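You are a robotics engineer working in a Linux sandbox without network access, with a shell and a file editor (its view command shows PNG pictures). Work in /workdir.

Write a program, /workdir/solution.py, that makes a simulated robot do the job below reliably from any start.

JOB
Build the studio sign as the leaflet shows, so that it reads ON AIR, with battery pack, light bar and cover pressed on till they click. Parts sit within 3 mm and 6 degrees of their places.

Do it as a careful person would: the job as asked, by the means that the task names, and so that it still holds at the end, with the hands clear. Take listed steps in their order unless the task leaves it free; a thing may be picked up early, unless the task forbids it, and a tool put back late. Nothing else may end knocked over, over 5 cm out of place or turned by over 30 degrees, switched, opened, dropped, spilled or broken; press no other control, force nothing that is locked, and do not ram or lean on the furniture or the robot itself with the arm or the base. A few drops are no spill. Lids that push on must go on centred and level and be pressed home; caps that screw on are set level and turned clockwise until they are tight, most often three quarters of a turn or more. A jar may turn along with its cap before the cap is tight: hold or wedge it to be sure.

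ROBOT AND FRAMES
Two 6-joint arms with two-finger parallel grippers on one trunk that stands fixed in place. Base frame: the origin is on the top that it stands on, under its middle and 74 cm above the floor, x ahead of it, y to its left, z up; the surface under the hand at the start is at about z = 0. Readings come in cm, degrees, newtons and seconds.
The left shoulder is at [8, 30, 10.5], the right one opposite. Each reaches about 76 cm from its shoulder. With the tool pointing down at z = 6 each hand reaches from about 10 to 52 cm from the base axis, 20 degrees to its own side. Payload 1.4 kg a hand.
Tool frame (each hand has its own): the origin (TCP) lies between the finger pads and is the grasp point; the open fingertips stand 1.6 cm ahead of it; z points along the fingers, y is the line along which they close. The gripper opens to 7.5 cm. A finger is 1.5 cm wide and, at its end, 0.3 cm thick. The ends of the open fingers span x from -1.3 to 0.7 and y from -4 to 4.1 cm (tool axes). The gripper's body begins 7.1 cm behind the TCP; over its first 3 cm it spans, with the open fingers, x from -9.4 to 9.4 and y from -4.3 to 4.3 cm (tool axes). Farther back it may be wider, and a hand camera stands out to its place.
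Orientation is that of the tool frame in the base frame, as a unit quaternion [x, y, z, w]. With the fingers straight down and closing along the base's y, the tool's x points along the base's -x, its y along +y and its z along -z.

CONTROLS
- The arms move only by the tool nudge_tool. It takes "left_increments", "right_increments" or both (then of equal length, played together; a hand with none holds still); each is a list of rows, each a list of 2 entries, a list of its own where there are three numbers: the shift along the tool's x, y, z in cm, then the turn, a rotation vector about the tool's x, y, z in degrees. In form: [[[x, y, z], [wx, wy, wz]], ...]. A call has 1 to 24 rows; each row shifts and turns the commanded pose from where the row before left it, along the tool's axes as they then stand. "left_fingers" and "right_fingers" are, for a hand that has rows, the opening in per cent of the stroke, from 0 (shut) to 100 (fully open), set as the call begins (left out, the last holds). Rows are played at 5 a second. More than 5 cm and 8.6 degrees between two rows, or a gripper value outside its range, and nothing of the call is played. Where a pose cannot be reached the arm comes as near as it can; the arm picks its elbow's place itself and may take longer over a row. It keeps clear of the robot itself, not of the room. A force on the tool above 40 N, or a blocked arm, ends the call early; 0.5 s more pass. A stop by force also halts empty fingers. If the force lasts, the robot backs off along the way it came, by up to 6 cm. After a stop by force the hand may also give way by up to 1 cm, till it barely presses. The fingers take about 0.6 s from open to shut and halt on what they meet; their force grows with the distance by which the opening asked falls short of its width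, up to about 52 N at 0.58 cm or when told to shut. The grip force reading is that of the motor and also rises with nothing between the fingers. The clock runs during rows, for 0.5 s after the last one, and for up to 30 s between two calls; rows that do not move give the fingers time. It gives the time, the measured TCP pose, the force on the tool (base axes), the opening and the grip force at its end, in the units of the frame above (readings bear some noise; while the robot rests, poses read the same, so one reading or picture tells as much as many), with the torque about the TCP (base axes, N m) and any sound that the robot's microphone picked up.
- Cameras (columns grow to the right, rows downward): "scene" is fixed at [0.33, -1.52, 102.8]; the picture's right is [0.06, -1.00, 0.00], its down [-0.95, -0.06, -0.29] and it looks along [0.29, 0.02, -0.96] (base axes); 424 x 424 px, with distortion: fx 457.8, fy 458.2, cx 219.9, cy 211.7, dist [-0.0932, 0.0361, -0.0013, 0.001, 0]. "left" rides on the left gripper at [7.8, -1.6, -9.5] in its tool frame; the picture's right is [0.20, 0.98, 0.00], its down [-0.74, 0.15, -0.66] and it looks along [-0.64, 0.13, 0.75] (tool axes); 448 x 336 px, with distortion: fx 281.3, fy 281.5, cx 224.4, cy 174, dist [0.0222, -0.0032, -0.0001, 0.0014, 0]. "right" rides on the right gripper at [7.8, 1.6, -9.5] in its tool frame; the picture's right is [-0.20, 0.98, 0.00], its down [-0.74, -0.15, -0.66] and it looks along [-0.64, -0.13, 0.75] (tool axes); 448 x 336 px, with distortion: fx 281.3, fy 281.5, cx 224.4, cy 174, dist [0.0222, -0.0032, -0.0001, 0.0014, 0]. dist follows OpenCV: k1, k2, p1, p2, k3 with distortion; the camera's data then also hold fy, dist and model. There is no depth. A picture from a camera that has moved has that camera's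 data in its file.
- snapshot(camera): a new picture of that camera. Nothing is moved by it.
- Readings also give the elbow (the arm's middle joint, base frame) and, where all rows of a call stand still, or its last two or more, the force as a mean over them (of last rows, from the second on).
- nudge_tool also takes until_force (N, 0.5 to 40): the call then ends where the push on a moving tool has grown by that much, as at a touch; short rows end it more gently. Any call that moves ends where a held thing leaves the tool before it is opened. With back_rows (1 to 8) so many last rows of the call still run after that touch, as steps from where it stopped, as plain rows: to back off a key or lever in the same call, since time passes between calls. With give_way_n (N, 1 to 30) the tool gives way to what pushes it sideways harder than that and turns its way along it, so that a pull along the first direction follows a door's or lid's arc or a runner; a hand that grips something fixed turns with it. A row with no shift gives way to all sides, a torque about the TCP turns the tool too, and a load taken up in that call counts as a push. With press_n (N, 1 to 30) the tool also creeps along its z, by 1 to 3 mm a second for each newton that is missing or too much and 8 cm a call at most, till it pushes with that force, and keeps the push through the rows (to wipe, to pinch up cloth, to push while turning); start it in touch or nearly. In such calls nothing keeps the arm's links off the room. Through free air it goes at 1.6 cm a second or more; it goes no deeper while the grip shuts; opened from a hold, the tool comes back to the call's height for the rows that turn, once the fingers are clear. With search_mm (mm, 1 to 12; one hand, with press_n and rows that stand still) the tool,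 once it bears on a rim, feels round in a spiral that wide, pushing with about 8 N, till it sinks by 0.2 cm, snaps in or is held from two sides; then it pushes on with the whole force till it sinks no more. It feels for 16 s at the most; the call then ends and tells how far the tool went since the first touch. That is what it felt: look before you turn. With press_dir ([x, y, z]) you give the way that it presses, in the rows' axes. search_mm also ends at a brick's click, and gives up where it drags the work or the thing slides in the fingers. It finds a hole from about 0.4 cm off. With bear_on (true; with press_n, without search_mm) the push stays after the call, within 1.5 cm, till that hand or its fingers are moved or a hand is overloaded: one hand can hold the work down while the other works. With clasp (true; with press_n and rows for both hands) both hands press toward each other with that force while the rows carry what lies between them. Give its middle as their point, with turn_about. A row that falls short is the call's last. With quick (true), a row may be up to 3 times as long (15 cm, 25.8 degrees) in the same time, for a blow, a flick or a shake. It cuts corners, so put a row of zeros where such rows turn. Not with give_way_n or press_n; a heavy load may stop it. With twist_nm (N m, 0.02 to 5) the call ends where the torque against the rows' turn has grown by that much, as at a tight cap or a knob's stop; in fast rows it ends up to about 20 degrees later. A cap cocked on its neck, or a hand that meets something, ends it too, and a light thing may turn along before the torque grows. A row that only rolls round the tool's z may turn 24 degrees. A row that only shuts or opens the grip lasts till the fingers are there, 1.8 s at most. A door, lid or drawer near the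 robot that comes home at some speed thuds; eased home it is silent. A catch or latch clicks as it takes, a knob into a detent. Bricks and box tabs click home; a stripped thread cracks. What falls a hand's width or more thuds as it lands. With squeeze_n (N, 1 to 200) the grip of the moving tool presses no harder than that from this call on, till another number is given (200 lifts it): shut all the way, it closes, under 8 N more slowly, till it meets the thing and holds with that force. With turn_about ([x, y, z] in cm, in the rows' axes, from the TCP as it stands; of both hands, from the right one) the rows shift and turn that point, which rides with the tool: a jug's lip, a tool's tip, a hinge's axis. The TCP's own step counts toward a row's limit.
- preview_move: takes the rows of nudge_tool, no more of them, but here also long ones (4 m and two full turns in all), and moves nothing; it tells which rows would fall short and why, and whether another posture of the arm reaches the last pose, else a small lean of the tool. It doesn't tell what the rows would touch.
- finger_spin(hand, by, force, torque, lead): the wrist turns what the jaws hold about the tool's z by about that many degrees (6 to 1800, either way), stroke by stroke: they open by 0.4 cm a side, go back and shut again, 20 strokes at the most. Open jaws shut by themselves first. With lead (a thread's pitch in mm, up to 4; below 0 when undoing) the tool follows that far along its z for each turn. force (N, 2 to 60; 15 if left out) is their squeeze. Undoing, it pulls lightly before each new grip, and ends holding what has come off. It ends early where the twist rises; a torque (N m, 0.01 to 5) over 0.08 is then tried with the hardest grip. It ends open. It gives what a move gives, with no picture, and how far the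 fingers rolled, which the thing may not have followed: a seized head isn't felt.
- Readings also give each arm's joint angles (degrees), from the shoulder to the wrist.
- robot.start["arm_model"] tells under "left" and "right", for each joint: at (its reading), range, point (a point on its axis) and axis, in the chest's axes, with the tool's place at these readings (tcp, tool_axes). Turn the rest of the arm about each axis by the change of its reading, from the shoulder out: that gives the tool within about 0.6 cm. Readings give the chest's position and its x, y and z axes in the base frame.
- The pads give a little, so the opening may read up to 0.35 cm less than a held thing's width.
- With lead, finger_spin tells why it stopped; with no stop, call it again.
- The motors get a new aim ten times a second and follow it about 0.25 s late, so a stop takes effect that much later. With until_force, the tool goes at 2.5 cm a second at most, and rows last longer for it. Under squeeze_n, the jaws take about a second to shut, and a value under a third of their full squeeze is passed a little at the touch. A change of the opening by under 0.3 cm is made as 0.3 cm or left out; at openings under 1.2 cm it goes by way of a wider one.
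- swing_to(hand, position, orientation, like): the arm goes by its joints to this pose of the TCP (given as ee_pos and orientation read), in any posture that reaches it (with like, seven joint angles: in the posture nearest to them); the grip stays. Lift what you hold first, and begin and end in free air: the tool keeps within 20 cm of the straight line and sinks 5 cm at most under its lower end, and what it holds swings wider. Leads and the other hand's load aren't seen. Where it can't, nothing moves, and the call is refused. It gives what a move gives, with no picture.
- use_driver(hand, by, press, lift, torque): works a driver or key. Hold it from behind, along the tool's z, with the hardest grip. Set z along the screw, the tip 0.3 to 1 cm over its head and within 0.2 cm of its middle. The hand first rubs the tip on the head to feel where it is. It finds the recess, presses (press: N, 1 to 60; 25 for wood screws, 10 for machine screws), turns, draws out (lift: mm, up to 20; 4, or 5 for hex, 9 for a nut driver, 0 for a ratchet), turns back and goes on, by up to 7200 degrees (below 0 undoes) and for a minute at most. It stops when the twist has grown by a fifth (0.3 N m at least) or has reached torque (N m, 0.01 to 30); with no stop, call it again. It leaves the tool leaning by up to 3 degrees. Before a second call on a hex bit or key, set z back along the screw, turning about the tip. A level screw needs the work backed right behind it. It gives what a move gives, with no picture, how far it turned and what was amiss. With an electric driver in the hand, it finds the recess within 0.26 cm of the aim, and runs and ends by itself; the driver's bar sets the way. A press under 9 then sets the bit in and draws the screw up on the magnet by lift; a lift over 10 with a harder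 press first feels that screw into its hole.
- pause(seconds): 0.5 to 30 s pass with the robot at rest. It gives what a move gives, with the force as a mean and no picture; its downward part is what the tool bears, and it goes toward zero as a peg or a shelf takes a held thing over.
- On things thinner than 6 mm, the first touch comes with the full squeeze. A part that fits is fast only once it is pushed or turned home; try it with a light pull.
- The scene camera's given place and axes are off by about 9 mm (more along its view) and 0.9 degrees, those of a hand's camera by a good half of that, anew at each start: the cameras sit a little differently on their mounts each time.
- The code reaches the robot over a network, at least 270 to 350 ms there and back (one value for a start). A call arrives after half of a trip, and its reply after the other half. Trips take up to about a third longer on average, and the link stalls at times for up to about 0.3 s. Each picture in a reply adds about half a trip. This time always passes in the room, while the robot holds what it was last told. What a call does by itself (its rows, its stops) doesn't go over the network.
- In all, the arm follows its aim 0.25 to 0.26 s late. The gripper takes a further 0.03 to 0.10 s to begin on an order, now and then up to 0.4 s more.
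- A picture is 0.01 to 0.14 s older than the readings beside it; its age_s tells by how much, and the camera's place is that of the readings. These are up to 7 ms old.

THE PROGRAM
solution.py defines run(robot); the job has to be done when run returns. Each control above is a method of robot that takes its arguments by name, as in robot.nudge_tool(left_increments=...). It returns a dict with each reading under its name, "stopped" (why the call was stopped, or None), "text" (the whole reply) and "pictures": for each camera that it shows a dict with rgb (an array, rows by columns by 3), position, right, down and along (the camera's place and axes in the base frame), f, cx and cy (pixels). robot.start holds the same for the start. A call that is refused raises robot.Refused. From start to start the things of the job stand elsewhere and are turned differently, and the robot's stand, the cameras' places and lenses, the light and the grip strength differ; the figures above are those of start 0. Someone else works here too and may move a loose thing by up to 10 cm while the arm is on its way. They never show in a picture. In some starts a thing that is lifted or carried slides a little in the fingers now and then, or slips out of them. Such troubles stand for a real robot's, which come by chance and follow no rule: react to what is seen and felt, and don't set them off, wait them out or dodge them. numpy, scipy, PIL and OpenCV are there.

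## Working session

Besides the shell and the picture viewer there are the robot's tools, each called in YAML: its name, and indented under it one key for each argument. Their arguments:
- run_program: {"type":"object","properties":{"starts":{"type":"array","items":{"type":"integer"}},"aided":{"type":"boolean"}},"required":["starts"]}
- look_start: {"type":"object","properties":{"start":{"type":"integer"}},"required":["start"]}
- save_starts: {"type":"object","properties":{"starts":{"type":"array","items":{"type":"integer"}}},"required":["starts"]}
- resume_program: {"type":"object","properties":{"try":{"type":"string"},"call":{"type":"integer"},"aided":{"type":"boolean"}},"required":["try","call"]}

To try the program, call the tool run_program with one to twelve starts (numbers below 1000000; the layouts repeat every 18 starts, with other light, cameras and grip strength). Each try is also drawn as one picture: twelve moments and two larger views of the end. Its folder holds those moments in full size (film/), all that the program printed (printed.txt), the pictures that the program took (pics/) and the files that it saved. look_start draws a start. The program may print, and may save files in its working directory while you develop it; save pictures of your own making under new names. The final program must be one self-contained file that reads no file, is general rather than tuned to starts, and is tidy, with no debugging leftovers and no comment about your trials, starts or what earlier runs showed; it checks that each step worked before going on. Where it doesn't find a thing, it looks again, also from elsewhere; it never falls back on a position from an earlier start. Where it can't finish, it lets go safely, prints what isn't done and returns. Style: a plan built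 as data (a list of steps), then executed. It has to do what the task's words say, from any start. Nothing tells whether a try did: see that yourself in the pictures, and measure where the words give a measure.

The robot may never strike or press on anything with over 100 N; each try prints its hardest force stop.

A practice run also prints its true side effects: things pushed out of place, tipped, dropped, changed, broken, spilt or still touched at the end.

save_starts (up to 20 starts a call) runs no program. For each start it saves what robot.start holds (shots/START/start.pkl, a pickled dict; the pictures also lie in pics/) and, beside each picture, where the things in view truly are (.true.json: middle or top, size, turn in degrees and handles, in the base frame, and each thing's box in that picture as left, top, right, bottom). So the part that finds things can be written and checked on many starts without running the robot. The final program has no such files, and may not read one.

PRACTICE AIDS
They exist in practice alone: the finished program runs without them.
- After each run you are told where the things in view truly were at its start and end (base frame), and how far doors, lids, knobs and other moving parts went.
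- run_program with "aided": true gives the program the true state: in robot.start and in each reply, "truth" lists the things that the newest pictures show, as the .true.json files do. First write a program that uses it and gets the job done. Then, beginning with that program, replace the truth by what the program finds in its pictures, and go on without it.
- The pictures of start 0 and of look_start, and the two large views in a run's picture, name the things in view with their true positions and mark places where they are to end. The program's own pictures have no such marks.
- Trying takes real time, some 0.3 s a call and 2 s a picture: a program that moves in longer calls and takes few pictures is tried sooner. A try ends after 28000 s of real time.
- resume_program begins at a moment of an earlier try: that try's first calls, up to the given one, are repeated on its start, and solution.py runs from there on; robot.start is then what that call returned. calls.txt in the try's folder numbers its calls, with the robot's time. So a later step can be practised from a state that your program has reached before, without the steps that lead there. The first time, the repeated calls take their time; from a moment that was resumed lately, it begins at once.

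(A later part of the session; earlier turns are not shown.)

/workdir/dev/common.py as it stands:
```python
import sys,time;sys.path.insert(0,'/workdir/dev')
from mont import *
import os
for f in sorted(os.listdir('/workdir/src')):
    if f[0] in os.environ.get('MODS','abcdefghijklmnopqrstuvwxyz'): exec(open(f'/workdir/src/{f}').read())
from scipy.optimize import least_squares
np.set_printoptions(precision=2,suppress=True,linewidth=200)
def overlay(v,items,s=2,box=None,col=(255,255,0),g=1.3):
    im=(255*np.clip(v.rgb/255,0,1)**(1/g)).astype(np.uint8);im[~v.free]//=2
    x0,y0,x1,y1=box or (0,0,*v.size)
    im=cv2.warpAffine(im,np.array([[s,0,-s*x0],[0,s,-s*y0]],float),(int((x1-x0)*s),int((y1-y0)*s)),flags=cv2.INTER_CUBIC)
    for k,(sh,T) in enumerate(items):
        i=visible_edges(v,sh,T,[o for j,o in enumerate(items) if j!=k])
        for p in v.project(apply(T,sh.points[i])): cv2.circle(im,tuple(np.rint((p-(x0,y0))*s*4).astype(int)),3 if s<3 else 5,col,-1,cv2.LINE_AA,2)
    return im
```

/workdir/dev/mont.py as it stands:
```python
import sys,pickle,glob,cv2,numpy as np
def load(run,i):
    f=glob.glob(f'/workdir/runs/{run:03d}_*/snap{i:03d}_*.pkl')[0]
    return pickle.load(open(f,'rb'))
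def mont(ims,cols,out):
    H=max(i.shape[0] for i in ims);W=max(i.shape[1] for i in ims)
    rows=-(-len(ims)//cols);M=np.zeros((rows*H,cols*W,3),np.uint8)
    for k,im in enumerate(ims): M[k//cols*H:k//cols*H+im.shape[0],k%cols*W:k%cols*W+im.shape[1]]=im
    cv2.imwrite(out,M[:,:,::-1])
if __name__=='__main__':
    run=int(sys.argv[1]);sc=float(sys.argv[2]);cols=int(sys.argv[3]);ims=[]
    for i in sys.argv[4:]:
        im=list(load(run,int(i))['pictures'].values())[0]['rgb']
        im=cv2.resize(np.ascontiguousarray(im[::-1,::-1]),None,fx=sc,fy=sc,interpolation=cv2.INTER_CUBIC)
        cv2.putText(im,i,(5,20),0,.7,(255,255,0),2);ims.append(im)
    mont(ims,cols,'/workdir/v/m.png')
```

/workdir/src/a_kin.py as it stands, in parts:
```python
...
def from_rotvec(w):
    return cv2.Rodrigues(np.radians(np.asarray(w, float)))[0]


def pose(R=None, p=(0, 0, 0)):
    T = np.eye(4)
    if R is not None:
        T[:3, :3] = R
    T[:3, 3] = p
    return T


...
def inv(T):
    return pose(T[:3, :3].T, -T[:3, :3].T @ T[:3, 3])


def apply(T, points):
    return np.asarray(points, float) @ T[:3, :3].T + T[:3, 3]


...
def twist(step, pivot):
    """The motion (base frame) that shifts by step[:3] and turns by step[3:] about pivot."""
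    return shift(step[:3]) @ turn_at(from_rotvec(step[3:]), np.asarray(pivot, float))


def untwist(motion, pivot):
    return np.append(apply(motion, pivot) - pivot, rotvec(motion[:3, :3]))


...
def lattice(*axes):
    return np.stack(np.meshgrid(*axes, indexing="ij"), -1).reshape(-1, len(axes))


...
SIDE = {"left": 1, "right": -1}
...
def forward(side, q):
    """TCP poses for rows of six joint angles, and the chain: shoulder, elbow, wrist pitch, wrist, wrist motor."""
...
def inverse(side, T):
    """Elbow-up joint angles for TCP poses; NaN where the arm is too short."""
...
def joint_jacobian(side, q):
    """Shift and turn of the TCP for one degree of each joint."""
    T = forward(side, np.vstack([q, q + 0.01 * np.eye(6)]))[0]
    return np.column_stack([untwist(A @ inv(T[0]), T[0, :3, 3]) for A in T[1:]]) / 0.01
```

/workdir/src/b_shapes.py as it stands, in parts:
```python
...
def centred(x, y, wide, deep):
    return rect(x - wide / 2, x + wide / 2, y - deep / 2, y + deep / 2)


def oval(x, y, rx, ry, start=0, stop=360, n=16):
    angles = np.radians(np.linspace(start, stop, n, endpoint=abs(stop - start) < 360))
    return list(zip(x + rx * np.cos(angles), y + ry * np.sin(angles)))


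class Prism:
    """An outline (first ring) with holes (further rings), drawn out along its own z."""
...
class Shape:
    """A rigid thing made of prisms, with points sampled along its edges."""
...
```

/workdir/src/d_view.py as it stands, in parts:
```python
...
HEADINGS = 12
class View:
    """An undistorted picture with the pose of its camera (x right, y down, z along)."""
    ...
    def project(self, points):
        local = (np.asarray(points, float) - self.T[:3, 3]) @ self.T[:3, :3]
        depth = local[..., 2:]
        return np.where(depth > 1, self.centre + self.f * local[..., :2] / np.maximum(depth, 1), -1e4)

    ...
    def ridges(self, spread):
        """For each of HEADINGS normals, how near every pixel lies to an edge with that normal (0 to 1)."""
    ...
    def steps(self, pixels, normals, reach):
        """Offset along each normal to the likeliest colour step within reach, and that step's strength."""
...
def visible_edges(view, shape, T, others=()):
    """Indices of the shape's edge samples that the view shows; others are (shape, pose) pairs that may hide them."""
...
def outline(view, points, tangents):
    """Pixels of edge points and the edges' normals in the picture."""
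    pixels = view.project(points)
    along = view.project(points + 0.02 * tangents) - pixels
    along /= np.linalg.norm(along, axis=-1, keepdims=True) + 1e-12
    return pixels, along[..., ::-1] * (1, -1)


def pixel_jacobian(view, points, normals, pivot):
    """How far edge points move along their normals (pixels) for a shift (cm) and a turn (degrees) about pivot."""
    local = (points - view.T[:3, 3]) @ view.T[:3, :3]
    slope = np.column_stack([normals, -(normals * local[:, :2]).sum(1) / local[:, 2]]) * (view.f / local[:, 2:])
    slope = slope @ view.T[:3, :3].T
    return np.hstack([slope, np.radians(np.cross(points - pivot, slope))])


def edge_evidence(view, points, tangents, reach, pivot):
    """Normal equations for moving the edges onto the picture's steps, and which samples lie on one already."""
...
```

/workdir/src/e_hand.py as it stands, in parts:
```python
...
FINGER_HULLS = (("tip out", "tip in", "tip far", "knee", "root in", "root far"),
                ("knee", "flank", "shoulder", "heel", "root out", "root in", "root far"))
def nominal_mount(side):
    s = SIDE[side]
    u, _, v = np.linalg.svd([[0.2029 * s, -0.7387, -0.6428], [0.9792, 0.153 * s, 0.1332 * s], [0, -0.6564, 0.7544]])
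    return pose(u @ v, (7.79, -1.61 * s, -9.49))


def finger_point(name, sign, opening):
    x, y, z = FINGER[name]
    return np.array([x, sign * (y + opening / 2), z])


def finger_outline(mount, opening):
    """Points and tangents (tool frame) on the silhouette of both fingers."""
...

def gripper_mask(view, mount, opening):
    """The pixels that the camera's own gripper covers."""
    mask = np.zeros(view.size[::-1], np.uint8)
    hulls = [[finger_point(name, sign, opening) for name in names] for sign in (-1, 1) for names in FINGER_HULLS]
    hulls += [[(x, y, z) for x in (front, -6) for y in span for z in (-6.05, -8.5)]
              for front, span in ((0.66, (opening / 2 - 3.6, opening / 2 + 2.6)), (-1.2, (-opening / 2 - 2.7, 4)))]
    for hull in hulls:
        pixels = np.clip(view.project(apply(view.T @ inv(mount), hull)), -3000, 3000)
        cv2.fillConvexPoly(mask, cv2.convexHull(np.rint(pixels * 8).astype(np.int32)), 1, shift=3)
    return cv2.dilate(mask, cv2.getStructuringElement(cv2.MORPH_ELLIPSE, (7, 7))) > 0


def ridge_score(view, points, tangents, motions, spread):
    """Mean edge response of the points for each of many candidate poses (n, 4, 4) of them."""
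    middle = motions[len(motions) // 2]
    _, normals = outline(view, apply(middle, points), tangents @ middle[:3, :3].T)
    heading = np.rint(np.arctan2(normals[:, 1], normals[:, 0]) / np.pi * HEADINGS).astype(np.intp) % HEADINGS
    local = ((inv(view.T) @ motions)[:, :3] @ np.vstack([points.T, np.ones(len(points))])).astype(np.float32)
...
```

run_program:
  starts: [0,1]
  aided: true

```text
start 0: the program ran to its end; ended at 104 s after 83 calls; force stops 0; side effects: none; picture: runs/008_start0/film.png
truly, at the start (base frame, cm): o-shaped letter middle [22.0, 16.8, 3.5], turned -174.0 degrees; n-shaped letter middle [42.9, 28.0, 3.5], turned 75.0 degrees; a-shaped letter middle [53.6, 28.2, 0.6], turned 126.0 degrees; i-shaped letter middle [54.7, 21.6, 0.6], turned 104.0 degrees; r-shaped letter middle [27.3, 23.0, 3.5], turned -134.0 degrees; red panel middle [35.5, -22.3, 4.9], turned 0.0 degrees; light bar middle [42.0, 3.8, 1.3], turned -61.0 degrees; battery pack middle [48.2, -17.0, 2.0], turned -110.0 degrees; sign cover middle [35.5, -33.5, 1.9], turned 0.0 degrees; field recorder middle [48.0, 38.5, 3.1], turned -90.0 degrees; purple t-shirt middle [36.3, -51.2, 4.4], its own corners (two of the hem, then the upper outer ends) [[35.5, -41.8, 0.3], [38.1, -52.2, 0.2], [23.4, -43.1, 1.2], [42.2, -44.3, 0.1]], the middle of its top edge [33.1, -62.2, 0.5], 12% lying open; blue lead middle [33.4, 49.5, 0.3]; headphone amp middle [48.0, 51.5, 3.7], turned -90.0 degrees; blue work board middle [35.5, -4.0, 1.3], turned -90.0 degrees; sign plinth middle [29.1, -4.0, 6.1], turned -90.0 degrees; studio sign leaflet middle [61.2, -4.2, 13.3], turned -90.0 degrees
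truly, at the end (base frame, cm): o-shaped letter middle [22.0, 16.8, 3.5], turned -174.0 degrees; n-shaped letter middle [42.9, 28.0, 3.5], turned 75.0 degrees; a-shaped letter middle [53.6, 28.2, 0.6], turned 126.0 degrees; i-shaped letter middle [54.7, 21.6, 0.6], turned 104.0 degrees; r-shaped letter middle [27.3, 23.0, 3.5], turned -134.0 degrees; red panel middle [35.5, -22.3, 4.9], turned 0.0 degrees; light bar middle [42.0, 3.8, 1.3], turned -61.0 degrees; battery pack middle [48.2, -17.0, 2.0], turned -110.0 degrees; sign cover middle [35.5, -33.5, 1.9], turned 0.0 degrees; field recorder middle [48.0, 38.5, 3.1], turned -90.0 degrees; studio sign leaflet middle [61.2, -4.2, 13.3], turned -90.0 degrees; blue work board middle [35.5, -4.0, 1.3], turned -90.0 degrees; sign plinth middle [29.1, -4.0, 6.1], turned -90.0 degrees; blue lead middle [33.4, 49.5, 0.3]; purple lead middle [25.5, 49.5, 0.3]; purple t-shirt middle [36.3, -51.2, 4.4], its own corners (two of the hem, then the upper outer ends) [[35.5, -41.8, 0.3], [38.1, -52.2, 0.2], [23.4, -43.1, 1.2], [42.2, -44.3, 0.1]], the middle of its top edge [33.1, -62.2, 0.5], 12% lying open
{'left': array([ 16.78,  -2.39, 102.44,  75.53,  75.65, -52.67]), 'right': array([ 9.74, 12.55, 78.88, 63.89, 94.1 ,  8.84])}

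start 1: the program ran to its end; ended at 111 s after 83 calls; force stops 0; side effects: none; picture: runs/008_start1/film.png
truly, at the start (base frame, cm): o-shaped letter middle [19.6, 11.8, 2.9], turned 88.0 degrees; n-shaped letter middle [53.6, 29.2, 0.6], turned 114.0 degrees; a-shaped letter middle [49.7, 20.8, 3.5], turned 132.0 degrees; i-shaped letter middle [43.8, 28.1, 3.5], turned 130.0 degrees; r-shaped letter middle [26.6, 35.2, 0.6], turned 146.0 degrees; red panel middle [35.5, -22.3, 4.9], turned 0.0 degrees; light bar middle [39.5, 0.0, 1.7], turned -90.0 degrees; battery pack middle [45.1, 2.6, 2.0], turned 155.0 degrees; sign cover middle [35.5, -33.5, 1.9], turned 0.0 degrees; field recorder middle [48.0, 38.5, 3.1], turned -90.0 degrees; blue lead middle [33.4, 49.5, 0.3]; purple t-shirt middle [36.3, -51.2, 4.4], its own corners (two of the hem, then the upper outer ends) [[35.5, -41.8, 0.3], [38.1, -52.2, 0.2], [23.4, -43.1, 1.2], [42.2, -44.3, 0.1]], the middle of its top edge [33.1, -62.2, 0.5], 12% lying open; headphone amp middle [48.0, 51.5, 3.7], turned -90.0 degrees; purple lead middle [25.5, 49.5, 0.3]; blue work board middle [35.5, -4.0, 1.3], turned -90.0 degrees; sign plinth middle [29.1, -4.0, 6.1], turned -90.0 degrees
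truly, at the end (base frame, cm): o-shaped letter middle [19.6, 11.8, 2.9], turned 88.0 degrees; n-shaped letter middle [53.6, 29.2, 0.6], turned 114.0 degrees; a-shaped letter middle [49.7, 20.8, 3.5], turned 132.0 degrees; i-shaped letter middle [43.8, 28.1, 3.5], turned 130.0 degrees; r-shaped letter middle [26.6, 35.2, 0.6], turned 146.0 degrees; red panel middle [35.5, -22.3, 4.9], turned 0.0 degrees; light bar middle [39.5, 0.0, 1.7], turned -90.0 degrees; battery pack middle [45.1, 2.6, 2.0], turned 155.0 degrees; sign cover middle [35.5, -33.5, 1.9], turned 0.0 degrees; field recorder middle [48.0, 38.5, 3.1], turned -90.0 degrees; studio sign leaflet middle [61.1, -4.2, 13.3], turned -90.0 degrees; blue work board middle [35.5, -4.0, 1.3], turned -90.0 degrees; sign plinth middle [29.1, -4.0, 6.1], turned -90.0 degrees; blue lead middle [33.4, 49.5, 0.3]; purple lead middle [25.5, 49.5, 0.3]; purple t-shirt middle [36.3, -51.2, 4.4], its own corners (two of the hem, then the upper outer ends) [[35.5, -41.8, 0.3], [38.1, -52.2, 0.2], [23.4, -43.1, 1.2], [42.2, -44.3, 0.1]], the middle of its top edge [33.1, -62.2, 0.5], 12% lying open
{'left': array([ 16.78,  -2.39, 102.44,  75.53,  75.65, -52.67]), 'right': array([ 9.74, 12.55, 78.88, 63.89, 94.1 ,  8.84])}
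```

```bash
cd /workdir; cat > dev/an4.py <<'E'
exec(open('/workdir/dev/common.py').read())
log=pickle.load(open(sys.argv[1],'rb'))
for h in SIDE:
  print(h)
  prev=None
  for tag,qc,r in log:
    q=np.delete(r[h+'_joint angles'],2)
    print(f'{str(tag):6s}',qc[h]-q, '' if prev is None else q-prev);prev=q
  break
E
python3 dev/an4.py runs/008_start0/log.pkl
```

```text
left
home   [ 0.58 -0.99  0.94 -0.87 -1.05 -1.57] 
0      [ 0.58 -0.89  0.64 -0.57 -0.85 -0.67] [ 0.  -0.1  0.3 -0.3 -0.2 -0.9]
0.25   [ 0.53 -0.64  0.69 -0.32 -0.6  -0.42] [0.3 0.  0.2 0.  0.  0. ]
0.25   [ 0.68 -0.39  0.84 -0.07 -0.35 -0.27] [0.1 0.  0.1 0.  0.  0.1]
0.25   [ 0.83 -0.14  0.69  0.18  0.    0.08] [ 0.1  0.   0.4  0.  -0.1 -0.1]
0.25   [0.58 0.11 0.64 0.33 0.15 0.23] [0.5 0.  0.3 0.1 0.1 0.1]
0.25   [0.53 0.36 0.59 0.58 0.4  0.48] [0.3 0.  0.3 0.  0.  0. ]
0.25   [0.58 0.61 0.64 0.63 0.65 0.63] [0.2 0.  0.2 0.2 0.  0.1]
0.25   [0.73 0.66 0.59 0.68 0.7  0.88] [0.1 0.2 0.3 0.2 0.2 0. ]
0.25   [0.68 0.71 0.84 0.73 0.85 0.93] [0.3 0.2 0.  0.2 0.1 0.2]
0.25   [0.73 0.76 0.69 0.68 0.9  1.08] [0.2 0.2 0.4 0.3 0.2 0.1]
0.25   [0.88 0.71 0.94 0.63 0.95 0.93] [0.1 0.3 0.  0.3 0.2 0.4]
0.25   [0.63 0.86 0.39 0.68 0.8  0.88] [0.5 0.1 0.8 0.2 0.4 0.3]
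0.25   [0.58 1.11 0.34 0.83 0.75 0.93] [0.3 0.  0.3 0.1 0.3 0.2]
0      [0.58 0.91 0.34 0.73 0.65 0.63] [0.  0.2 0.  0.1 0.1 0.3]
-0.25  [0.33 0.56 0.09 0.38 0.4  0.38] [0.  0.1 0.  0.1 0.  0. ]
-0.25  [ 0.18  0.31 -0.16  0.13  0.25  0.13] [-0.1  0.   0.   0.  -0.1  0. ]
-0.25  [ 0.13  0.06 -0.31 -0.02  0.   -0.02] [-0.2  0.  -0.1 -0.1  0.  -0.1]
-0.25  [-0.12 -0.19 -0.56 -0.27 -0.25 -0.27] [0. 0. 0. 0. 0. 0.]
-0.25  [-0.27 -0.44 -0.81 -0.42 -0.5  -0.52] [-0.1  0.   0.  -0.1  0.   0. ]
-0.25  [-0.42 -0.69 -1.06 -0.67 -0.75 -0.77] [-0.1  0.   0.   0.   0.   0. ]
-0.25  [-0.27 -0.94 -1.11 -0.82 -1.   -0.42] [-0.4  0.  -0.2 -0.1  0.  -0.6]
-0.25  [-0.32 -0.79 -1.16 -0.47 -0.85 -0.57] [-0.2 -0.4 -0.2 -0.6 -0.4 -0.1]
-0.25  [-0.27 -1.04 -1.21 -0.72 -0.7  -0.32] [-0.3  0.  -0.2  0.  -0.4 -0.5]
-0.25  [-0.52 -0.99 -0.96 -0.77 -0.95 -0.57] [ 0.  -0.3 -0.5 -0.2  0.   0. ]
-0.25  [-0.47 -0.94 -1.11 -0.52 -0.8  -0.72] [-0.3 -0.3 -0.1 -0.5 -0.4 -0.1]
-0.25  [-0.52 -1.09 -1.36 -0.37 -0.95 -0.87] [-0.2 -0.1  0.  -0.4 -0.1 -0.1]
-0.25  [-0.47 -0.74 -1.31 -0.42 -0.9  -0.52] [-0.3 -0.6 -0.3 -0.2 -0.3 -0.6]
-0.25  [-0.52 -0.89 -1.16 -0.57 -0.95 -0.57] [-0.2 -0.1 -0.4 -0.1 -0.2 -0.2]
-0.25  [-0.67 -1.04 -1.31 -0.52 -1.1  -0.82] [-0.1 -0.1 -0.1 -0.3 -0.1  0. ]
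-0.25  [-0.42 -1.09 -1.16 -0.67 -0.85 -0.37] [-0.5 -0.2 -0.4 -0.1 -0.5 -0.7]
0.1    [-0.22 -0.89 -0.96 -0.47 -0.65 -0.17] [-0.1 -0.1 -0.1 -0.1 -0.1 -0.1]
0.1    [-0.12 -0.79 -0.86 -0.37 -0.55 -0.07] [0. 0. 0. 0. 0. 0.]
0.1    [-0.02 -0.69 -0.76 -0.37 -0.45  0.03] [0.  0.  0.  0.1 0.  0. ]
0.1    [ 0.08 -0.59 -0.66 -0.17 -0.35  0.13] [ 0.   0.   0.  -0.1  0.   0. ]
0.1    [ 0.08 -0.49 -0.56 -0.17 -0.25  0.23] [0.1 0.  0.  0.1 0.  0. ]
0.5    [ 0.48  0.01 -0.06  0.33  0.25  0.63] [0.1 0.  0.  0.  0.  0.1]
0.5    [0.58 0.51 0.34 0.83 0.55 0.53] [0.4 0.  0.1 0.  0.2 0.6]
0.5    [0.78 1.01 0.44 0.93 0.85 0.93] [0.3 0.  0.4 0.4 0.2 0.1]
0.5    [0.68 0.91 0.64 0.73 0.75 0.93] [0.6 0.6 0.3 0.7 0.6 0.5]
0.5    [0.68 0.81 0.94 0.53 0.65 0.83] [0.5 0.6 0.2 0.7 0.6 0.6]
0.5    [0.78 0.91 0.74 0.53 0.75 1.03] [0.4 0.4 0.7 0.5 0.4 0.3]
0.05   [0.73 0.76 0.69 0.48 0.7  0.88] [0.1 0.2 0.1 0.1 0.1 0.2]
0.05   [0.78 0.81 0.74 0.53 0.75 0.93] [0. 0. 0. 0. 0. 0.]
0.05   [0.83 0.86 0.49 0.58 0.8  0.98] [0.  0.  0.3 0.  0.  0. ]
0.05   [0.88 0.81 0.54 0.63 0.75 1.03] [0.  0.1 0.  0.  0.1 0. ]
0.05   [0.93 0.66 0.49 0.48 0.9  1.08] [ 0.   0.2  0.1  0.2 -0.1  0. ]
0.05   [0.88 0.71 0.44 0.53 0.85 1.13] [0.1 0.  0.1 0.  0.1 0. ]
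0.05   [0.93 0.76 0.39 0.58 0.8  1.18] [0.  0.  0.1 0.  0.1 0. ]
0.05   [0.88 0.81 0.44 0.63 0.85 1.23] [0.1 0.  0.  0.  0.  0. ]
-2     [-0.42 -0.99 -1.16 -0.77 -1.05 -0.67] [-0.7 -0.2 -0.4 -0.6 -0.1 -0.1]
-0.3   [-0.32 -0.89 -1.26 -0.47 -0.75 -0.57] [-0.4 -0.4 -0.2 -0.6 -0.6 -0.4]
-0.3   [-0.42 -1.09 -0.96 -0.77 -0.95 -0.47] [-0.2 -0.1 -0.6  0.  -0.1 -0.4]
-0.3   [-0.32 -0.79 -1.16 -0.67 -0.85 -0.47] [-0.4 -0.6 -0.1 -0.4 -0.4 -0.3]
-0.1   [-0.42 -0.89 -0.96 -0.77 -0.95 -0.47] [ 0.   0.  -0.3  0.   0.  -0.1]
-0.1   [-0.32 -0.99 -1.06 -0.67 -0.95 -0.57] [-0.2  0.   0.  -0.2 -0.1  0. ]
3      [0.68 0.81 0.44 0.73 1.05 1.13] [2.  1.2 1.5 1.6 1.  1.3]
0      [0.68 0.81 0.44 0.63 0.75 0.83] [0.  0.  0.  0.1 0.3 0.3]
r      [-0.34 -0.75 -1.26 -0.89 -0.68  0.2 ] [-1.1 -2.4 -3.4 -3.7  0.2 -0.1]
r      [ 0.36 -0.93  0.49  0.01 -0.33 -0.56] [ 0.4 -1.   1.7 -0.1 -0.1 -1.1]
r      [-0.35  0.82  0.73  0.84 -1.02  0.09] [-0.5  0.   1.1  3.2 -0.2 -0.1]
r      [ 0.11  0.75  0.01 -0.68 -0.59 -0.16] [-1.1  2.6  0.4 -1.6 -1.  -1.4]
r      [-0.1   0.47 -0.72 -0.87  0.63 -0.07] [-1.8  0.   0.  -0.4  0.3 -1.4]
r      [ 0.8  -0.7  -1.21  0.63 -0.85  0.99] [ 0.7 -2.  -3.   0.2 -1.4  2. ]
r      [ 0.68  1.08  0.34 -0.04  0.75  1.01] [ 0.3  2.   0.5 -0.1  0.   1.6]
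r      [ 0.55 -0.02  0.4   0.69 -0.97 -0.32] [ 0.   0.   1.   1.8 -0.8  0. ]
r      [-0.38  0.77  0.49  0.14  0.65 -0.5 ] [-0.4  0.4  0.8  0.   0.2 -2.3]
r      [-0.32 -0.43 -0.79 -0.73  0.65 -0.39] [-0.6  0.  -0.1 -3.1  1.2 -1.2]
r      [ 0.7  -1.04  0.57  0.94 -1.05  0.64] [ 0.5 -0.9  0.4  1.  -0.6  0.1]
r      [ 0.93 -0.49 -1.32  0.1   0.64  0.87] [ 2.1  0.1 -1.5  0.1  1.1  1.7]
r      [-0.19  0.66 -1.25  0.75 -1.07  0.98] [-0.9  0.6 -1.3  1.4 -0.3  0.9]
r      [ 0.9  -0.96  0.56 -0.47 -0.74 -0.12] [ 1.6 -2.3  2.3 -2.6 -0.5 -0.9]
r      [ 0.58  0.66 -1.24  0.91 -0.87 -0.45] [ 0.   0.3 -0.8  3.3 -0.2 -0.9]
r      [ 0.58 -0.66 -0.95 -0.82  0.93 -0.03] [-0.1  0.  -1.3  0.1  0.2 -0.5]
r      [-0.11 -1.05  0.85 -0.71 -1.12  1.3 ] [-1.  -0.4  2.4 -0.6 -1.5  1.7]
r      [ 0.17  0.82  0.25 -0.61  0.75  0.86] [ 0.   0.7  0.5 -2.6  0.6  0.3]
r      [ 0.85  0.17  0.1   0.76  0.93 -0.63] [ 0.8  0.  -0.1  2.1  1.9 -1.6]
r      [ 0.15 -0.6  -0.91 -0.67 -0.71  0.88] [-0.3  0.   0.  -0.1 -0.4  1.8]
r      [-0.11  0.62 -0.66 -0.46  0.72  0.05] [-2.2  2.   0.2 -0.1  0.1 -0.1]
r      [ 0.75 -0.39 -1.43 -0.36  0.74 -0.43] [ 3.2  0.1 -0.8 -0.4  0.3 -2.1]
r      [-0.21 -0.91 -1.15 -0.61 -1.11 -0.26] [-2.2 -1.3  0.  -1.3 -0.5 -0.6]
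r      [ 0.7  -0.87  0.54  0.6  -0.33  0.7 ] [ 1.5  0.   0.5  3.1 -0.3  2.8]
r      [-0.27 -1.02 -0.9  -1.1  -0.67 -0.42] [-0.4 -1.5 -1.5 -2.8  0.2 -0.5]
```

```bash
cd /workdir; cat > dev/an4.py <<'E'
exec(open('/workdir/dev/common.py').read())
for f in sys.argv[1:]:
 log=pickle.load(open(f,'rb'))
 for h in SIDE:
  Q=np.array([np.delete(r[h+'_joint angles'],2) for _,_,r in log]);C=np.array([c[h] for _,c,_ in log]);dq=np.diff(Q,axis=0);E=(C-Q)[1:]
  up=[E[dq[:,j]>.25,j] for j in range(6)];dn=[E[dq[:,j]<-.25,j] for j in range(6)]
  print(h,'half',np.array([(a.mean()-b.mean())/2 for a,b in zip(up,dn)]),'mid',np.array([(a.mean()+b.mean())/2 for a,b in zip(up,dn)]),'sd',np.array([(a.std()+b.std())/2 for a,b in zip(up,dn)]))
  P=np.array([r[h+'_ee_pos'] for _,_,r in log]);d=forward(h,Q)[0][:,:3,3]-P;print('  fk',d.mean(0),d.std(0))
  Qi=np.array([inverse(h,pose(Rotation.from_quat(r[h+'_orientation']).as_matrix(),r[h+'_ee_pos'])) for _,_,r in log]);print('  ik',(Qi-Q).mean(0),(Qi-Q).std(0))
print(log[5][2]['text'])
E
python3 dev/an4.py runs/008_start*/log.pkl; python3 -c "
import pickle;print({k:round(v,3) for k,v in pickle.load(open('/workdir/dev/site.pkl','rb')).items()})"
```

```text
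left half [0.47 0.84 0.84 0.68 0.8  0.65] mid [ 0.21 -0.05 -0.31  0.05 -0.04  0.26] sd [0.15 0.12 0.17 0.16 0.15 0.18]
  fk [-0.  0. -0.] [0.02 0.02 0.02]
  ik [ 0.   -0.   -0.01  0.   -0.01 -0.  ] [0.05 0.06 0.06 0.06 0.05 0.06]
right half [0.33 1.2  0.91 0.94 0.9  0.67] mid [-0.06 -0.33 -0.08 -0.07  0.06 -0.08] sd [0.1  0.16 0.29 0.22 0.15 0.23]
  fk [-0. -0. -0.] [0.02 0.02 0.03]
  ik [-0.    0.01 -0.02  0.01 -0.    0.  ] [0.04 0.06 0.09 0.08 0.05 0.06]
left half [0.3  0.82 0.82 0.82 0.89 0.81] mid [ 0.32 -0.11 -0.26 -0.02 -0.1   0.31] sd [0.19 0.21 0.28 0.23 0.12 0.25]
  fk [ 0.  0. -0.] [0.02 0.02 0.02]
  ik [ 0.    0.   -0.    0.01 -0.01 -0.01] [0.05 0.06 0.06 0.06 0.06 0.06]
right half [0.48 1.25 0.79 0.73 0.59 0.72] mid [ 0.01 -0.03 -0.52  0.24  0.14  0.02] sd [0.13 0.23 0.35 0.2  0.13 0.25]
  fk [-0. -0. -0.] [0.02 0.02 0.03]
  ik [ 0.01  0.01 -0.01  0.01  0.01  0.01] [0.04 0.06 0.08 0.07 0.06 0.05]
t: 9.8
left_ee_pos: [29.46, 22.18, 13.46]
left_orientation: [0.566, 0.816, -0.106, 0.053]
left_force: [2.7, -0.7, 2.1]
left_wrist_torque: [0.03, -0.02, -0.04]
left_opening: 7.51
left_finger_force: 0.1
left_joint angles: [17.3, -1.5, 0.0, 102.9, 76.4, 76.6, -52.0]
left_elbow: [7.19, 29.62, 36.88]
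right_ee_pos: [43.64, -23.8, 16.66]
right_orientation: [-0.001, 0.981, -0.006, 0.194]
right_force: [6.1, 0.2, 3.4]
right_wrist_torque: [-0.01, -0.01, 0.1]
right_opening: 7.51
right_finger_force: 0.0
right_joint angles: [10.3, 13.9, 0.0, 79.7, 64.4, 94.5, 9.2]
right_elbow: [14.2, -28.48, 36.12]
left joints allow a turn about the tool's z of: [60.0, -180.0]
right joints allow a turn about the tool's z of: [110.0, -130.0]
chest position: [-0.01, -0.01, 10.49]
chest axes: [[1.0, 0.0, 0.0], [0.0, 1.0, 0.0], [0.0, 0.0, 1.0]]
{'top': np.float64(3.206), 'floor': np.float64(2.337), 'px': 5.15, 'py': 13.0, 'lx': np.float64(-3.774), 'lw': np.float64(1.288), 'll': np.float64(3.39), 'l0': np.float64(8.697), 'l1': np.float64(4.893), 'l2': np.float64(-1.108), 'l3': np.float64(-4.913), 'l4': np.float64(-8.726), 'bx': np.float64(-0.365), 'bw': np.float64(1.529), 'bl': np.float64(20.134), 'gx': np.float64(-1.964), 'gw': np.float64(0.52), 'gl': np.float64(22.892), 'cx': np.float64(2.922), 'cw': np.float64(3.335), 'cl': np.float64(2.734), 'postx': np.float64(-1.975), 'postw': np.float64(1.531), 'posty0': np.float64(11.431), 'posty1': np.float64(12.791), 'postz': np.float64(10.827), 'raily': np.float64(10.826), 'railz': np.float64(10.817), 'pinr': np.float64(0.341), 'piny': np.float64(12.129), 'pinz': np.float64(11.649), 'plx': np.float64(-6.359), 'ply': np.float64(-0.065), 's0x': np.float64(-8.484), 's0y': np.float64(21.982), 's1x': np.float64(-8.485), 's1y': np.float64(31.027), 's2x': np.float64(0.014), 's2y': np.float64(21.994), 's3x': np.float64(0.009), 's3y': np.float64(31.022), 's4x': np.float64(8.508), 's4y': np.float64(26.509), 'sw': np.float64(2.424), 'sl': np.float64(4.629), 'siw': np.float64(1.373), 'sil': np.float64(3.475), 'sh': np.float64(1.487), 'boardx': 14.5, 'boardy': 35, 'boardz':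 0.6}
```

```bash
cd /workdir; python3 - <<'E'
exec(open('/workdir/dev/common.py').read())
ims=[pickle.load(open(f'shots/{s}/start.pkl','rb'))['pictures']['scene']['rgb'] for s in (2,6,8,9,11,12,13,14,15,16,17,4)]
mont(ims,4,'v/m.png')
E
```

```text
(no output)
```

View /workdir/v/m.png

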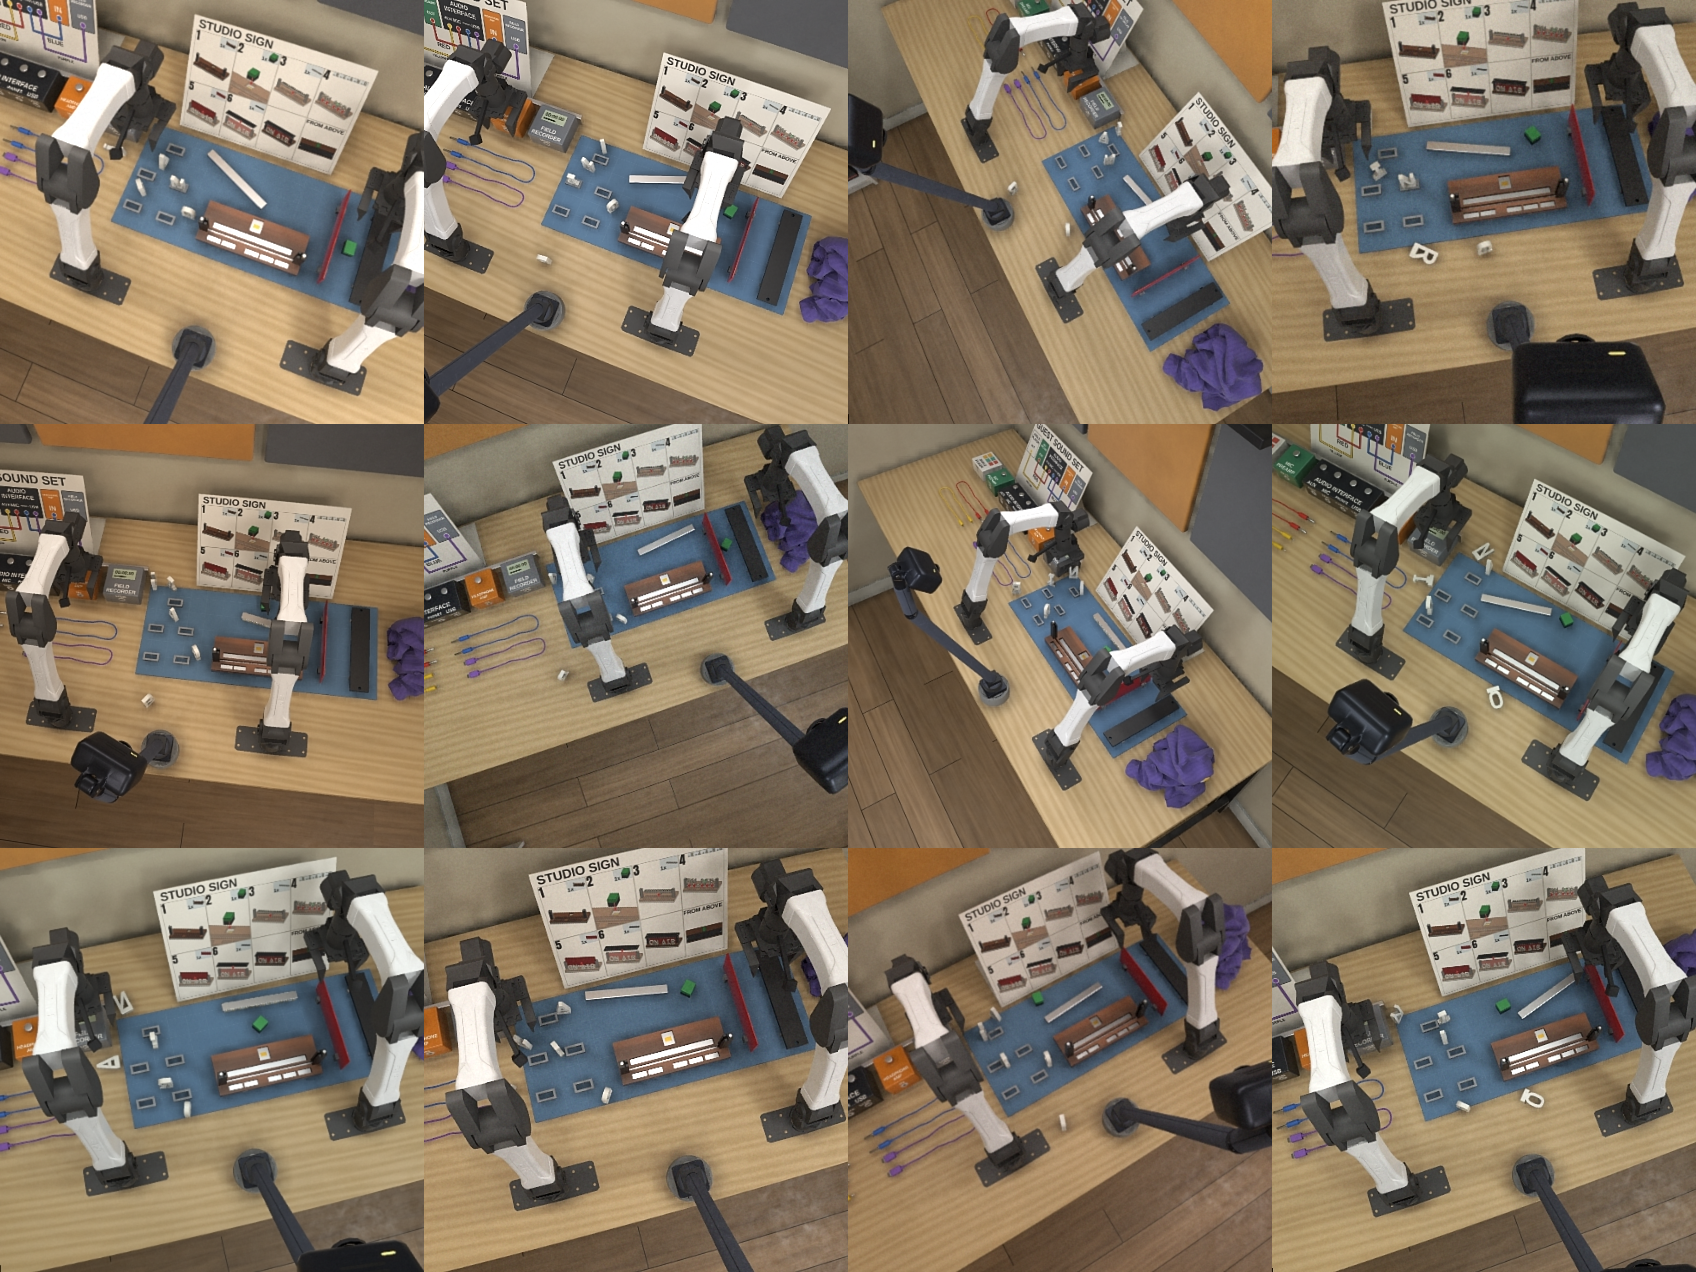

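```bash
cd /workdir; cat > dev/an4.py <<'E'
exec(open('/workdir/dev/common.py').read())
for f in sys.argv[1:]:
 log=pickle.load(open(f,'rb'))
 for h in SIDE:
  Q=np.array([np.delete(r[h+'_joint angles'],2) for _,_,r in log]);C=np.array([c[h] for _,c,_ in log]);E=C-Q
  tau=np.array([(joint_jacobian(h,q)*np.array([.573]*3+[1]*3)[:,None]).T@np.append(r[h+'_force'],r[h+'_wrist_torque']) for q,(_,_,r) in zip(Q,log)])
  k=np.array([np.polyfit(E[:,j],tau[:,j],1) for j in range(6)])
  print(h,'k',k[:,0].round(3).tolist(),'b',k[:,1],'res deg',((tau-k[:,1])/k[:,0]-E).std(0), 'F sd',np.std(np.diff([r[h+'_force'] for _,_,r in log[42:50]],axis=0),0)/1.4)
E
python3 dev/an4.py runs/008_start*/log.pkl
```

```text
left k [-0.573, -0.446, -0.912, -0.048, 0.108, -0.108] b [ 0.12  0.01 -0.2  -0.07  0.04  0.01] res deg [0.29 0.85 0.53 9.71 1.84 0.88] F sd [0.5  0.52 0.64]
right k [-0.743, -0.396, -1.274, -0.026, 0.059, -0.109] b [-0.05 -0.07 -0.03 -0.12 -0.   -0.  ] res deg [ 0.26  2.    0.58 33.82  2.15  0.5 ] F sd [1.08 0.35 0.9 ]
left k [-0.563, -0.442, -0.839, 0.008, 0.08, -0.095] b [ 0.14 -0.02 -0.16 -0.09  0.04  0.01] res deg [ 0.28  0.77  0.57 52.46  1.96  0.87] F sd [0.74 0.65 0.69]
right k [-0.657, -0.363, -1.2, 0.032, 0.142, -0.116] b [ 0.02  0.04 -0.45 -0.13 -0.01 -0.  ] res deg [ 0.28  2.05  0.67 26.96  0.95  0.44] F sd [1.21 0.22 1.08]
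```

```bash
cd /workdir; cat > src/c_models.py <<'E'


# ---------------------------------------------------------------- the work board (its middle is the origin of the site)

BOARD_HALF, BOARD_TOP = (14.5, 35.0), 0.6
PLINTH_X, PLINTH_HALF, PLINTH_TOP, SLOT_FLOOR = -6.35, (5.15, 13.0), 3.2, 2.35
LETTER_X, PANEL_X, BAR_X, BATTERY_X = -10.125, -8.32, -6.715, -3.425
LETTER_Y = {"O": 8.7, "N": 4.9, "A": -1.1, "I": -4.9, "R": -8.7}
POST_TOP, PIN_Y, PIN_TOP = 10.82, 12.12, 11.62
SOCKETS, SOCKET_TOP = ((-8.5, 22), (-8.5, 31), (0, 22), (0, 31), (8.5, 26.5)), 1.49


def site_shape():
    rim = centred(PLINTH_X, 0, 2 * PLINTH_HALF[0], 2 * PLINTH_HALF[1])
    slots = [centred(LETTER_X, y, 1.29, 3.39) for y in LETTER_Y.values()]
    slots += [centred(PANEL_X, 0, 0.52, 22.85), centred(BAR_X, 0, 1.52, 20.13), centred(BATTERY_X, 0, 3.33, 2.73)]
    prisms = [Prism([rim] + slots, SLOT_FLOOR, PLINTH_TOP), Prism([rim], BOARD_TOP, SLOT_FLOOR, rims=()),
              Prism([centred(0, 0, 2 * BOARD_HALF[0], 2 * BOARD_HALF[1])], 0, BOARD_TOP)]
    for s in (-1, 1):
        prisms.append(Prism([centred(PANEL_X, s * 12.11, 1.52, 1.38)], PLINTH_TOP, POST_TOP))
        prisms += [Prism([centred(PANEL_X + dx, s * 11.12, 0.5, 0.6)], PLINTH_TOP, POST_TOP) for dx in (-0.51, 0.51)]
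        prisms.append(Prism([oval(PANEL_X, s * PIN_Y, 0.34, 0.34, n=12)], POST_TOP, PIN_TOP, rims=(1,)))
    prisms += [Prism([centred(x, y, 2.42, 4.62), centred(x, y, 1.38, 3.48)], BOARD_TOP, SOCKET_TOP) for x, y in SOCKETS]
    return Shape(prisms, 0.6)


SITE = site_shape()
E
python3 - <<'E'
import re
s=open('/workdir/src/d_view.py').read()
s+='''

def edge_samples(views, shape, T, others=()):
    """For each view, the points and tangents (site frame) of the shape's edges that it shows."""
    found = []
    for view in views:
        index = visible_edges(view, shape, T, others)
        found.append((view, apply(T, shape.points[index]), shape.tangents[index] @ T[:3, :3].T))
    return found


def fit_motion(samples, pivot, covariance, reaches, motion=np.eye(4)):
    """The likeliest motion that lays edge samples on their pictures' steps, its normal equations and each sample's fit."""
    prior = np.linalg.inv(covariance)
    for reach in reaches:
        evidence = [edge_evidence(view, apply(motion, points), tangents @ motion[:3, :3].T, reach, pivot)
                    for view, points, tangents in samples]
        H, g = sum(e[0] for e in evidence), sum(e[1] for e in evidence)
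        so_far = untwist(motion, pivot)
        motion = twist(np.linalg.solve(H + prior, g - prior @ so_far), pivot) @ motion
    return motion, H, g + H @ so_far, np.concatenate([e[2] for e in evidence])


def twists(steps, pivot):
    """The motions of many steps at once."""
    motions = np.tile(np.eye(4), (len(steps), 1, 1))
    motions[:, :3, :3] = Rotation.from_rotvec(steps[:, 3:], degrees=True).as_matrix()
    motions[:, :3, 3] = steps[:, :3] + pivot - motions[:, :3, :3] @ pivot
    return motions


def ridge_score(view, points, tangents, motions, spread):
    """Mean edge response of the points under each of many small motions."""
    _, normals = outline(view, points, tangents)
    heading = np.rint(np.arctan2(normals[:, 1], normals[:, 0]) / np.pi * HEADINGS).astype(np.intp) % HEADINGS
    points = np.vstack([points.T, np.ones(len(points))]).astype(np.float32)
    scores = []
    for some in np.array_split(motions, 1 + len(motions) // 2000):
        local = (inv(view.T) @ some)[:, :3].astype(np.float32) @ points
        scale = view.f / np.maximum(local[:, 2], 1)
        u = np.clip(local[:, 0] * scale + float(view.centre[0] + 0.5), 0, view.size[0] - 1).astype(np.intp)
        v = np.clip(local[:, 1] * scale + float(view.centre[1] + 0.5), 0, view.size[1] - 1).astype(np.intp)
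        scores.append(view.ridges(spread)[heading, v, u].mean(1))
    return np.concatenate(scores)


def likely_motions(samples, pivot, covariance, count):
    """Searches all motions that the covariance allows, and gives the best few that differ."""
    samples = [(view, p[::1 + len(p) // 250], t[::1 + len(p) // 250]) for view, p, t in samples if len(p)]
    root = np.linalg.cholesky(covariance)
    J = np.vstack([pixel_jacobian(view, p, outline(view, p, t)[1], pivot) for view, p, t in samples]) @ root
    _, sigma, axes = np.linalg.svd(J / math.sqrt(len(J)), full_matrices=False)
    step = 1.5
    while np.prod(2 * np.floor(3 * sigma / step) + 1) > 90000:
        step *= 1.1
    grid = lattice(*[np.arange(-(3 * s // step), 3 * s // step + 1) for s in sigma])
    unusual = ((grid * step / np.maximum(sigma, 1e-9)) ** 2).sum(1)
    grid, unusual = grid[unusual < 12], unusual[unusual < 12]
    motions = twists((grid * step / np.maximum(sigma, 1e-9)) @ axes @ root.T, pivot)
    score = sum(len(p) * ridge_score(view, p, t, motions, round(step)) for view, p, t in samples) / len(J)
    score -= 0.003 * unusual
    best = []
    while len(best) < count and score.max() > -1:
        best.append(motions[score.argmax()])
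        score[np.abs(grid - grid[score.argmax()]).max(1) <= 1] = -1
    return best, step


def match_edges(samples, pivot, covariance, count=4):
    """Search and fit in one; gives what fit_motion gives."""
    starts, step = likely_motions(samples, pivot, covariance, count)
    reaches = [r for r in (8, 8, 6, 6, 4, 4) if r <= 2.7 * step] + [3, 2, 2]
    prior = np.linalg.inv(covariance)

    def merit(fit):
        moved = untwist(fit[0], pivot)
        return fit[3].sum() - 0.5 * moved @ prior @ moved

    return max((fit_motion(samples, pivot, covariance, reaches, start) for start in starts), key=merit)


def cover(view, hulls, grow):
    """The pixels covered by convex bodies, each given by its corners."""
    mask = np.zeros(view.size[::-1], np.uint8)
    for hull in hulls:
        hull = np.asarray(hull, float)
        depth = (hull - view.T[:3, 3]) @ view.T[:3, 2] - 1.1
        cuts = [a + (b - a) * da / (da - db) for a, da in zip(hull, depth) for b, db in zip(hull, depth) if da > 0 > db]
        if depth.max() > 0:
            pixels = view.project(np.vstack([hull[depth > 0], *cuts]))
            corners = cv2.convexHull(np.rint(np.clip(pixels, -3e4, 3e4) * 8).astype(np.int32))
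            cv2.fillConvexPoly(mask, corners, 1, shift=3)
    return cv2.dilate(mask, cv2.getStructuringElement(cv2.MORPH_ELLIPSE, (2 * grow + 1,) * 2)) > 0
'''
open('/workdir/src/d_view.py','w').write(s)
s=open('/workdir/src/e_hand.py').read()
i=s.index('def gripper_mask')
s=s[:i]+'''def gripper_mask(view, mount, opening):
    """The pixels that the camera's own gripper covers."""
    hulls = [[finger_point(name, sign, opening) for name in names] for sign in (-1, 1) for names in FINGER_HULLS]
    hulls += [lattice((front, -6), span, (-6.05, -8.5))
              for front, span in ((0.66, (opening / 2 - 3.6, opening / 2 + 2.6)), (-1.2, (-opening / 2 - 2.7, 4)))]
    return cover(view, [apply(view.T @ inv(mount), hull) for hull in hulls], 3)


def fit_mount(side, shots):
    """The camera's true pose in the tool frame, from (view, opening) pairs that show the fingers, and its merit."""
    mount = nominal_mount(side)
    for view, _ in shots:
        view.T = mount
    motion, _, _, fit = match_edges([(view, *finger_outline(mount, opening)) for view, opening in shots], mount[:3, 3],
                                    np.diag([0.5, 0.5, 0.5, 0.5, 0.5, 0.5]) ** 2)
    return inv(motion) @ mount, fit.mean()
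'''
open('/workdir/src/e_hand.py','w').write(s)
E
cat > /tmp/t.py <<'E'
exec(open('/workdir/dev/common.py').read())
for k,h in enumerate(SIDE):
  for sel in ([(0,7.5),(4,2.3)],[(0,7.5)]):
    t=time.time();m,f=fit_mount(h,[(View(load(4,8*k+i)['pictures'][h]),g) for i,g in sel])
    print(h,untwist(m@inv(nominal_mount(h)),nominal_mount(h)[:3,3]),f,time.time()-t)
E
python3 /tmp/t.py; cat dev/e2.py | head -30
```

```text
left [-0.06 -0.22 -0.43  0.1  -0.04  0.58] 0.9730802746491115 0.15810132026672363
left [-0.08 -0.28 -0.43 -0.02  0.02  0.37] 0.9654383592072822 0.0745689868927002
right [ 0.59 -0.17 -0.37 -0.16 -0.24 -0.62] 0.8908785687000481 0.13408160209655762
right [ 0.55 -0.08 -0.37  0.04 -0.1  -0.32] 0.8809472243991351 0.07458257675170898
POSES=[]
for roll,f,el in [(0,100,10),(0,20,10),(85,100,10),(85,20,10),(130,100,10),(40,100,0),(-50,50,10)]:
    T=pose(rot([1,0,0],12)@rot([0,1,0],-12)@rot(Z,roll)@DOWN,[33,-10,18])
    V=view('left',(33,-10,22),-75,el,36,0)
    print(inverse('right',T),inverse('left',V),V[:3,3])
    POSES.append((T,f,V))
def run(robot):
    b=B(robot)
    home={h:pose(rot(Y,-10)@DOWN,[38,30*SIDE[h],18]) for h in SIDE}
    for h in SIDE: b.goto(h,home[h])
    # finger pictures against the wall/leaflet-free wood
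    for h in SIDE:
        q=np.array([-88,20,90,60,90,0.])
        T=forward(h,q)[0];print(T)
        b.goto(h,shift(0,0,0)@forward(h,np.array([q[0],0,80,70,90,0.]))[0])
        b.goto(h,forward(h,np.array([q[0],-5,100,70,90,0.]))[0])
        for f in [100,80,60,45,30,16,5,0]:
            r=b.play(h,[b.cmd[h]]*3,fingers=f);print(f,r[h+'_opening'],r[h+'_finger_force']);b.snap(h,str(f))
        b.play(h,[b.cmd[h]]*3,fingers=100)
        b.goto(h,home[h])
    # right gripper seen from the left camera
    for T,f,V in POSES:
        b.goto('right',T,fingers=f)
        b.goto('left',V);b.snap('left',str(f))
    b.goto('left',home['left']);b.goto('right',home['right'],fingers=100)
    # small steps
    h='right';T0=pose(DOWN,[35,-22,14.]);b.goto(h,T0);log=[]
    for ax in range(3):
        for d in [.2]*8+[-.2]*16+[.2]*8:
            r=b.play(h,[shift(d*np.eye(3)[ax])@b.cmd[h]]);log.append((b.cmd[h],read_pose(r,h),read_q(r,h),r[h+'_force']))
```

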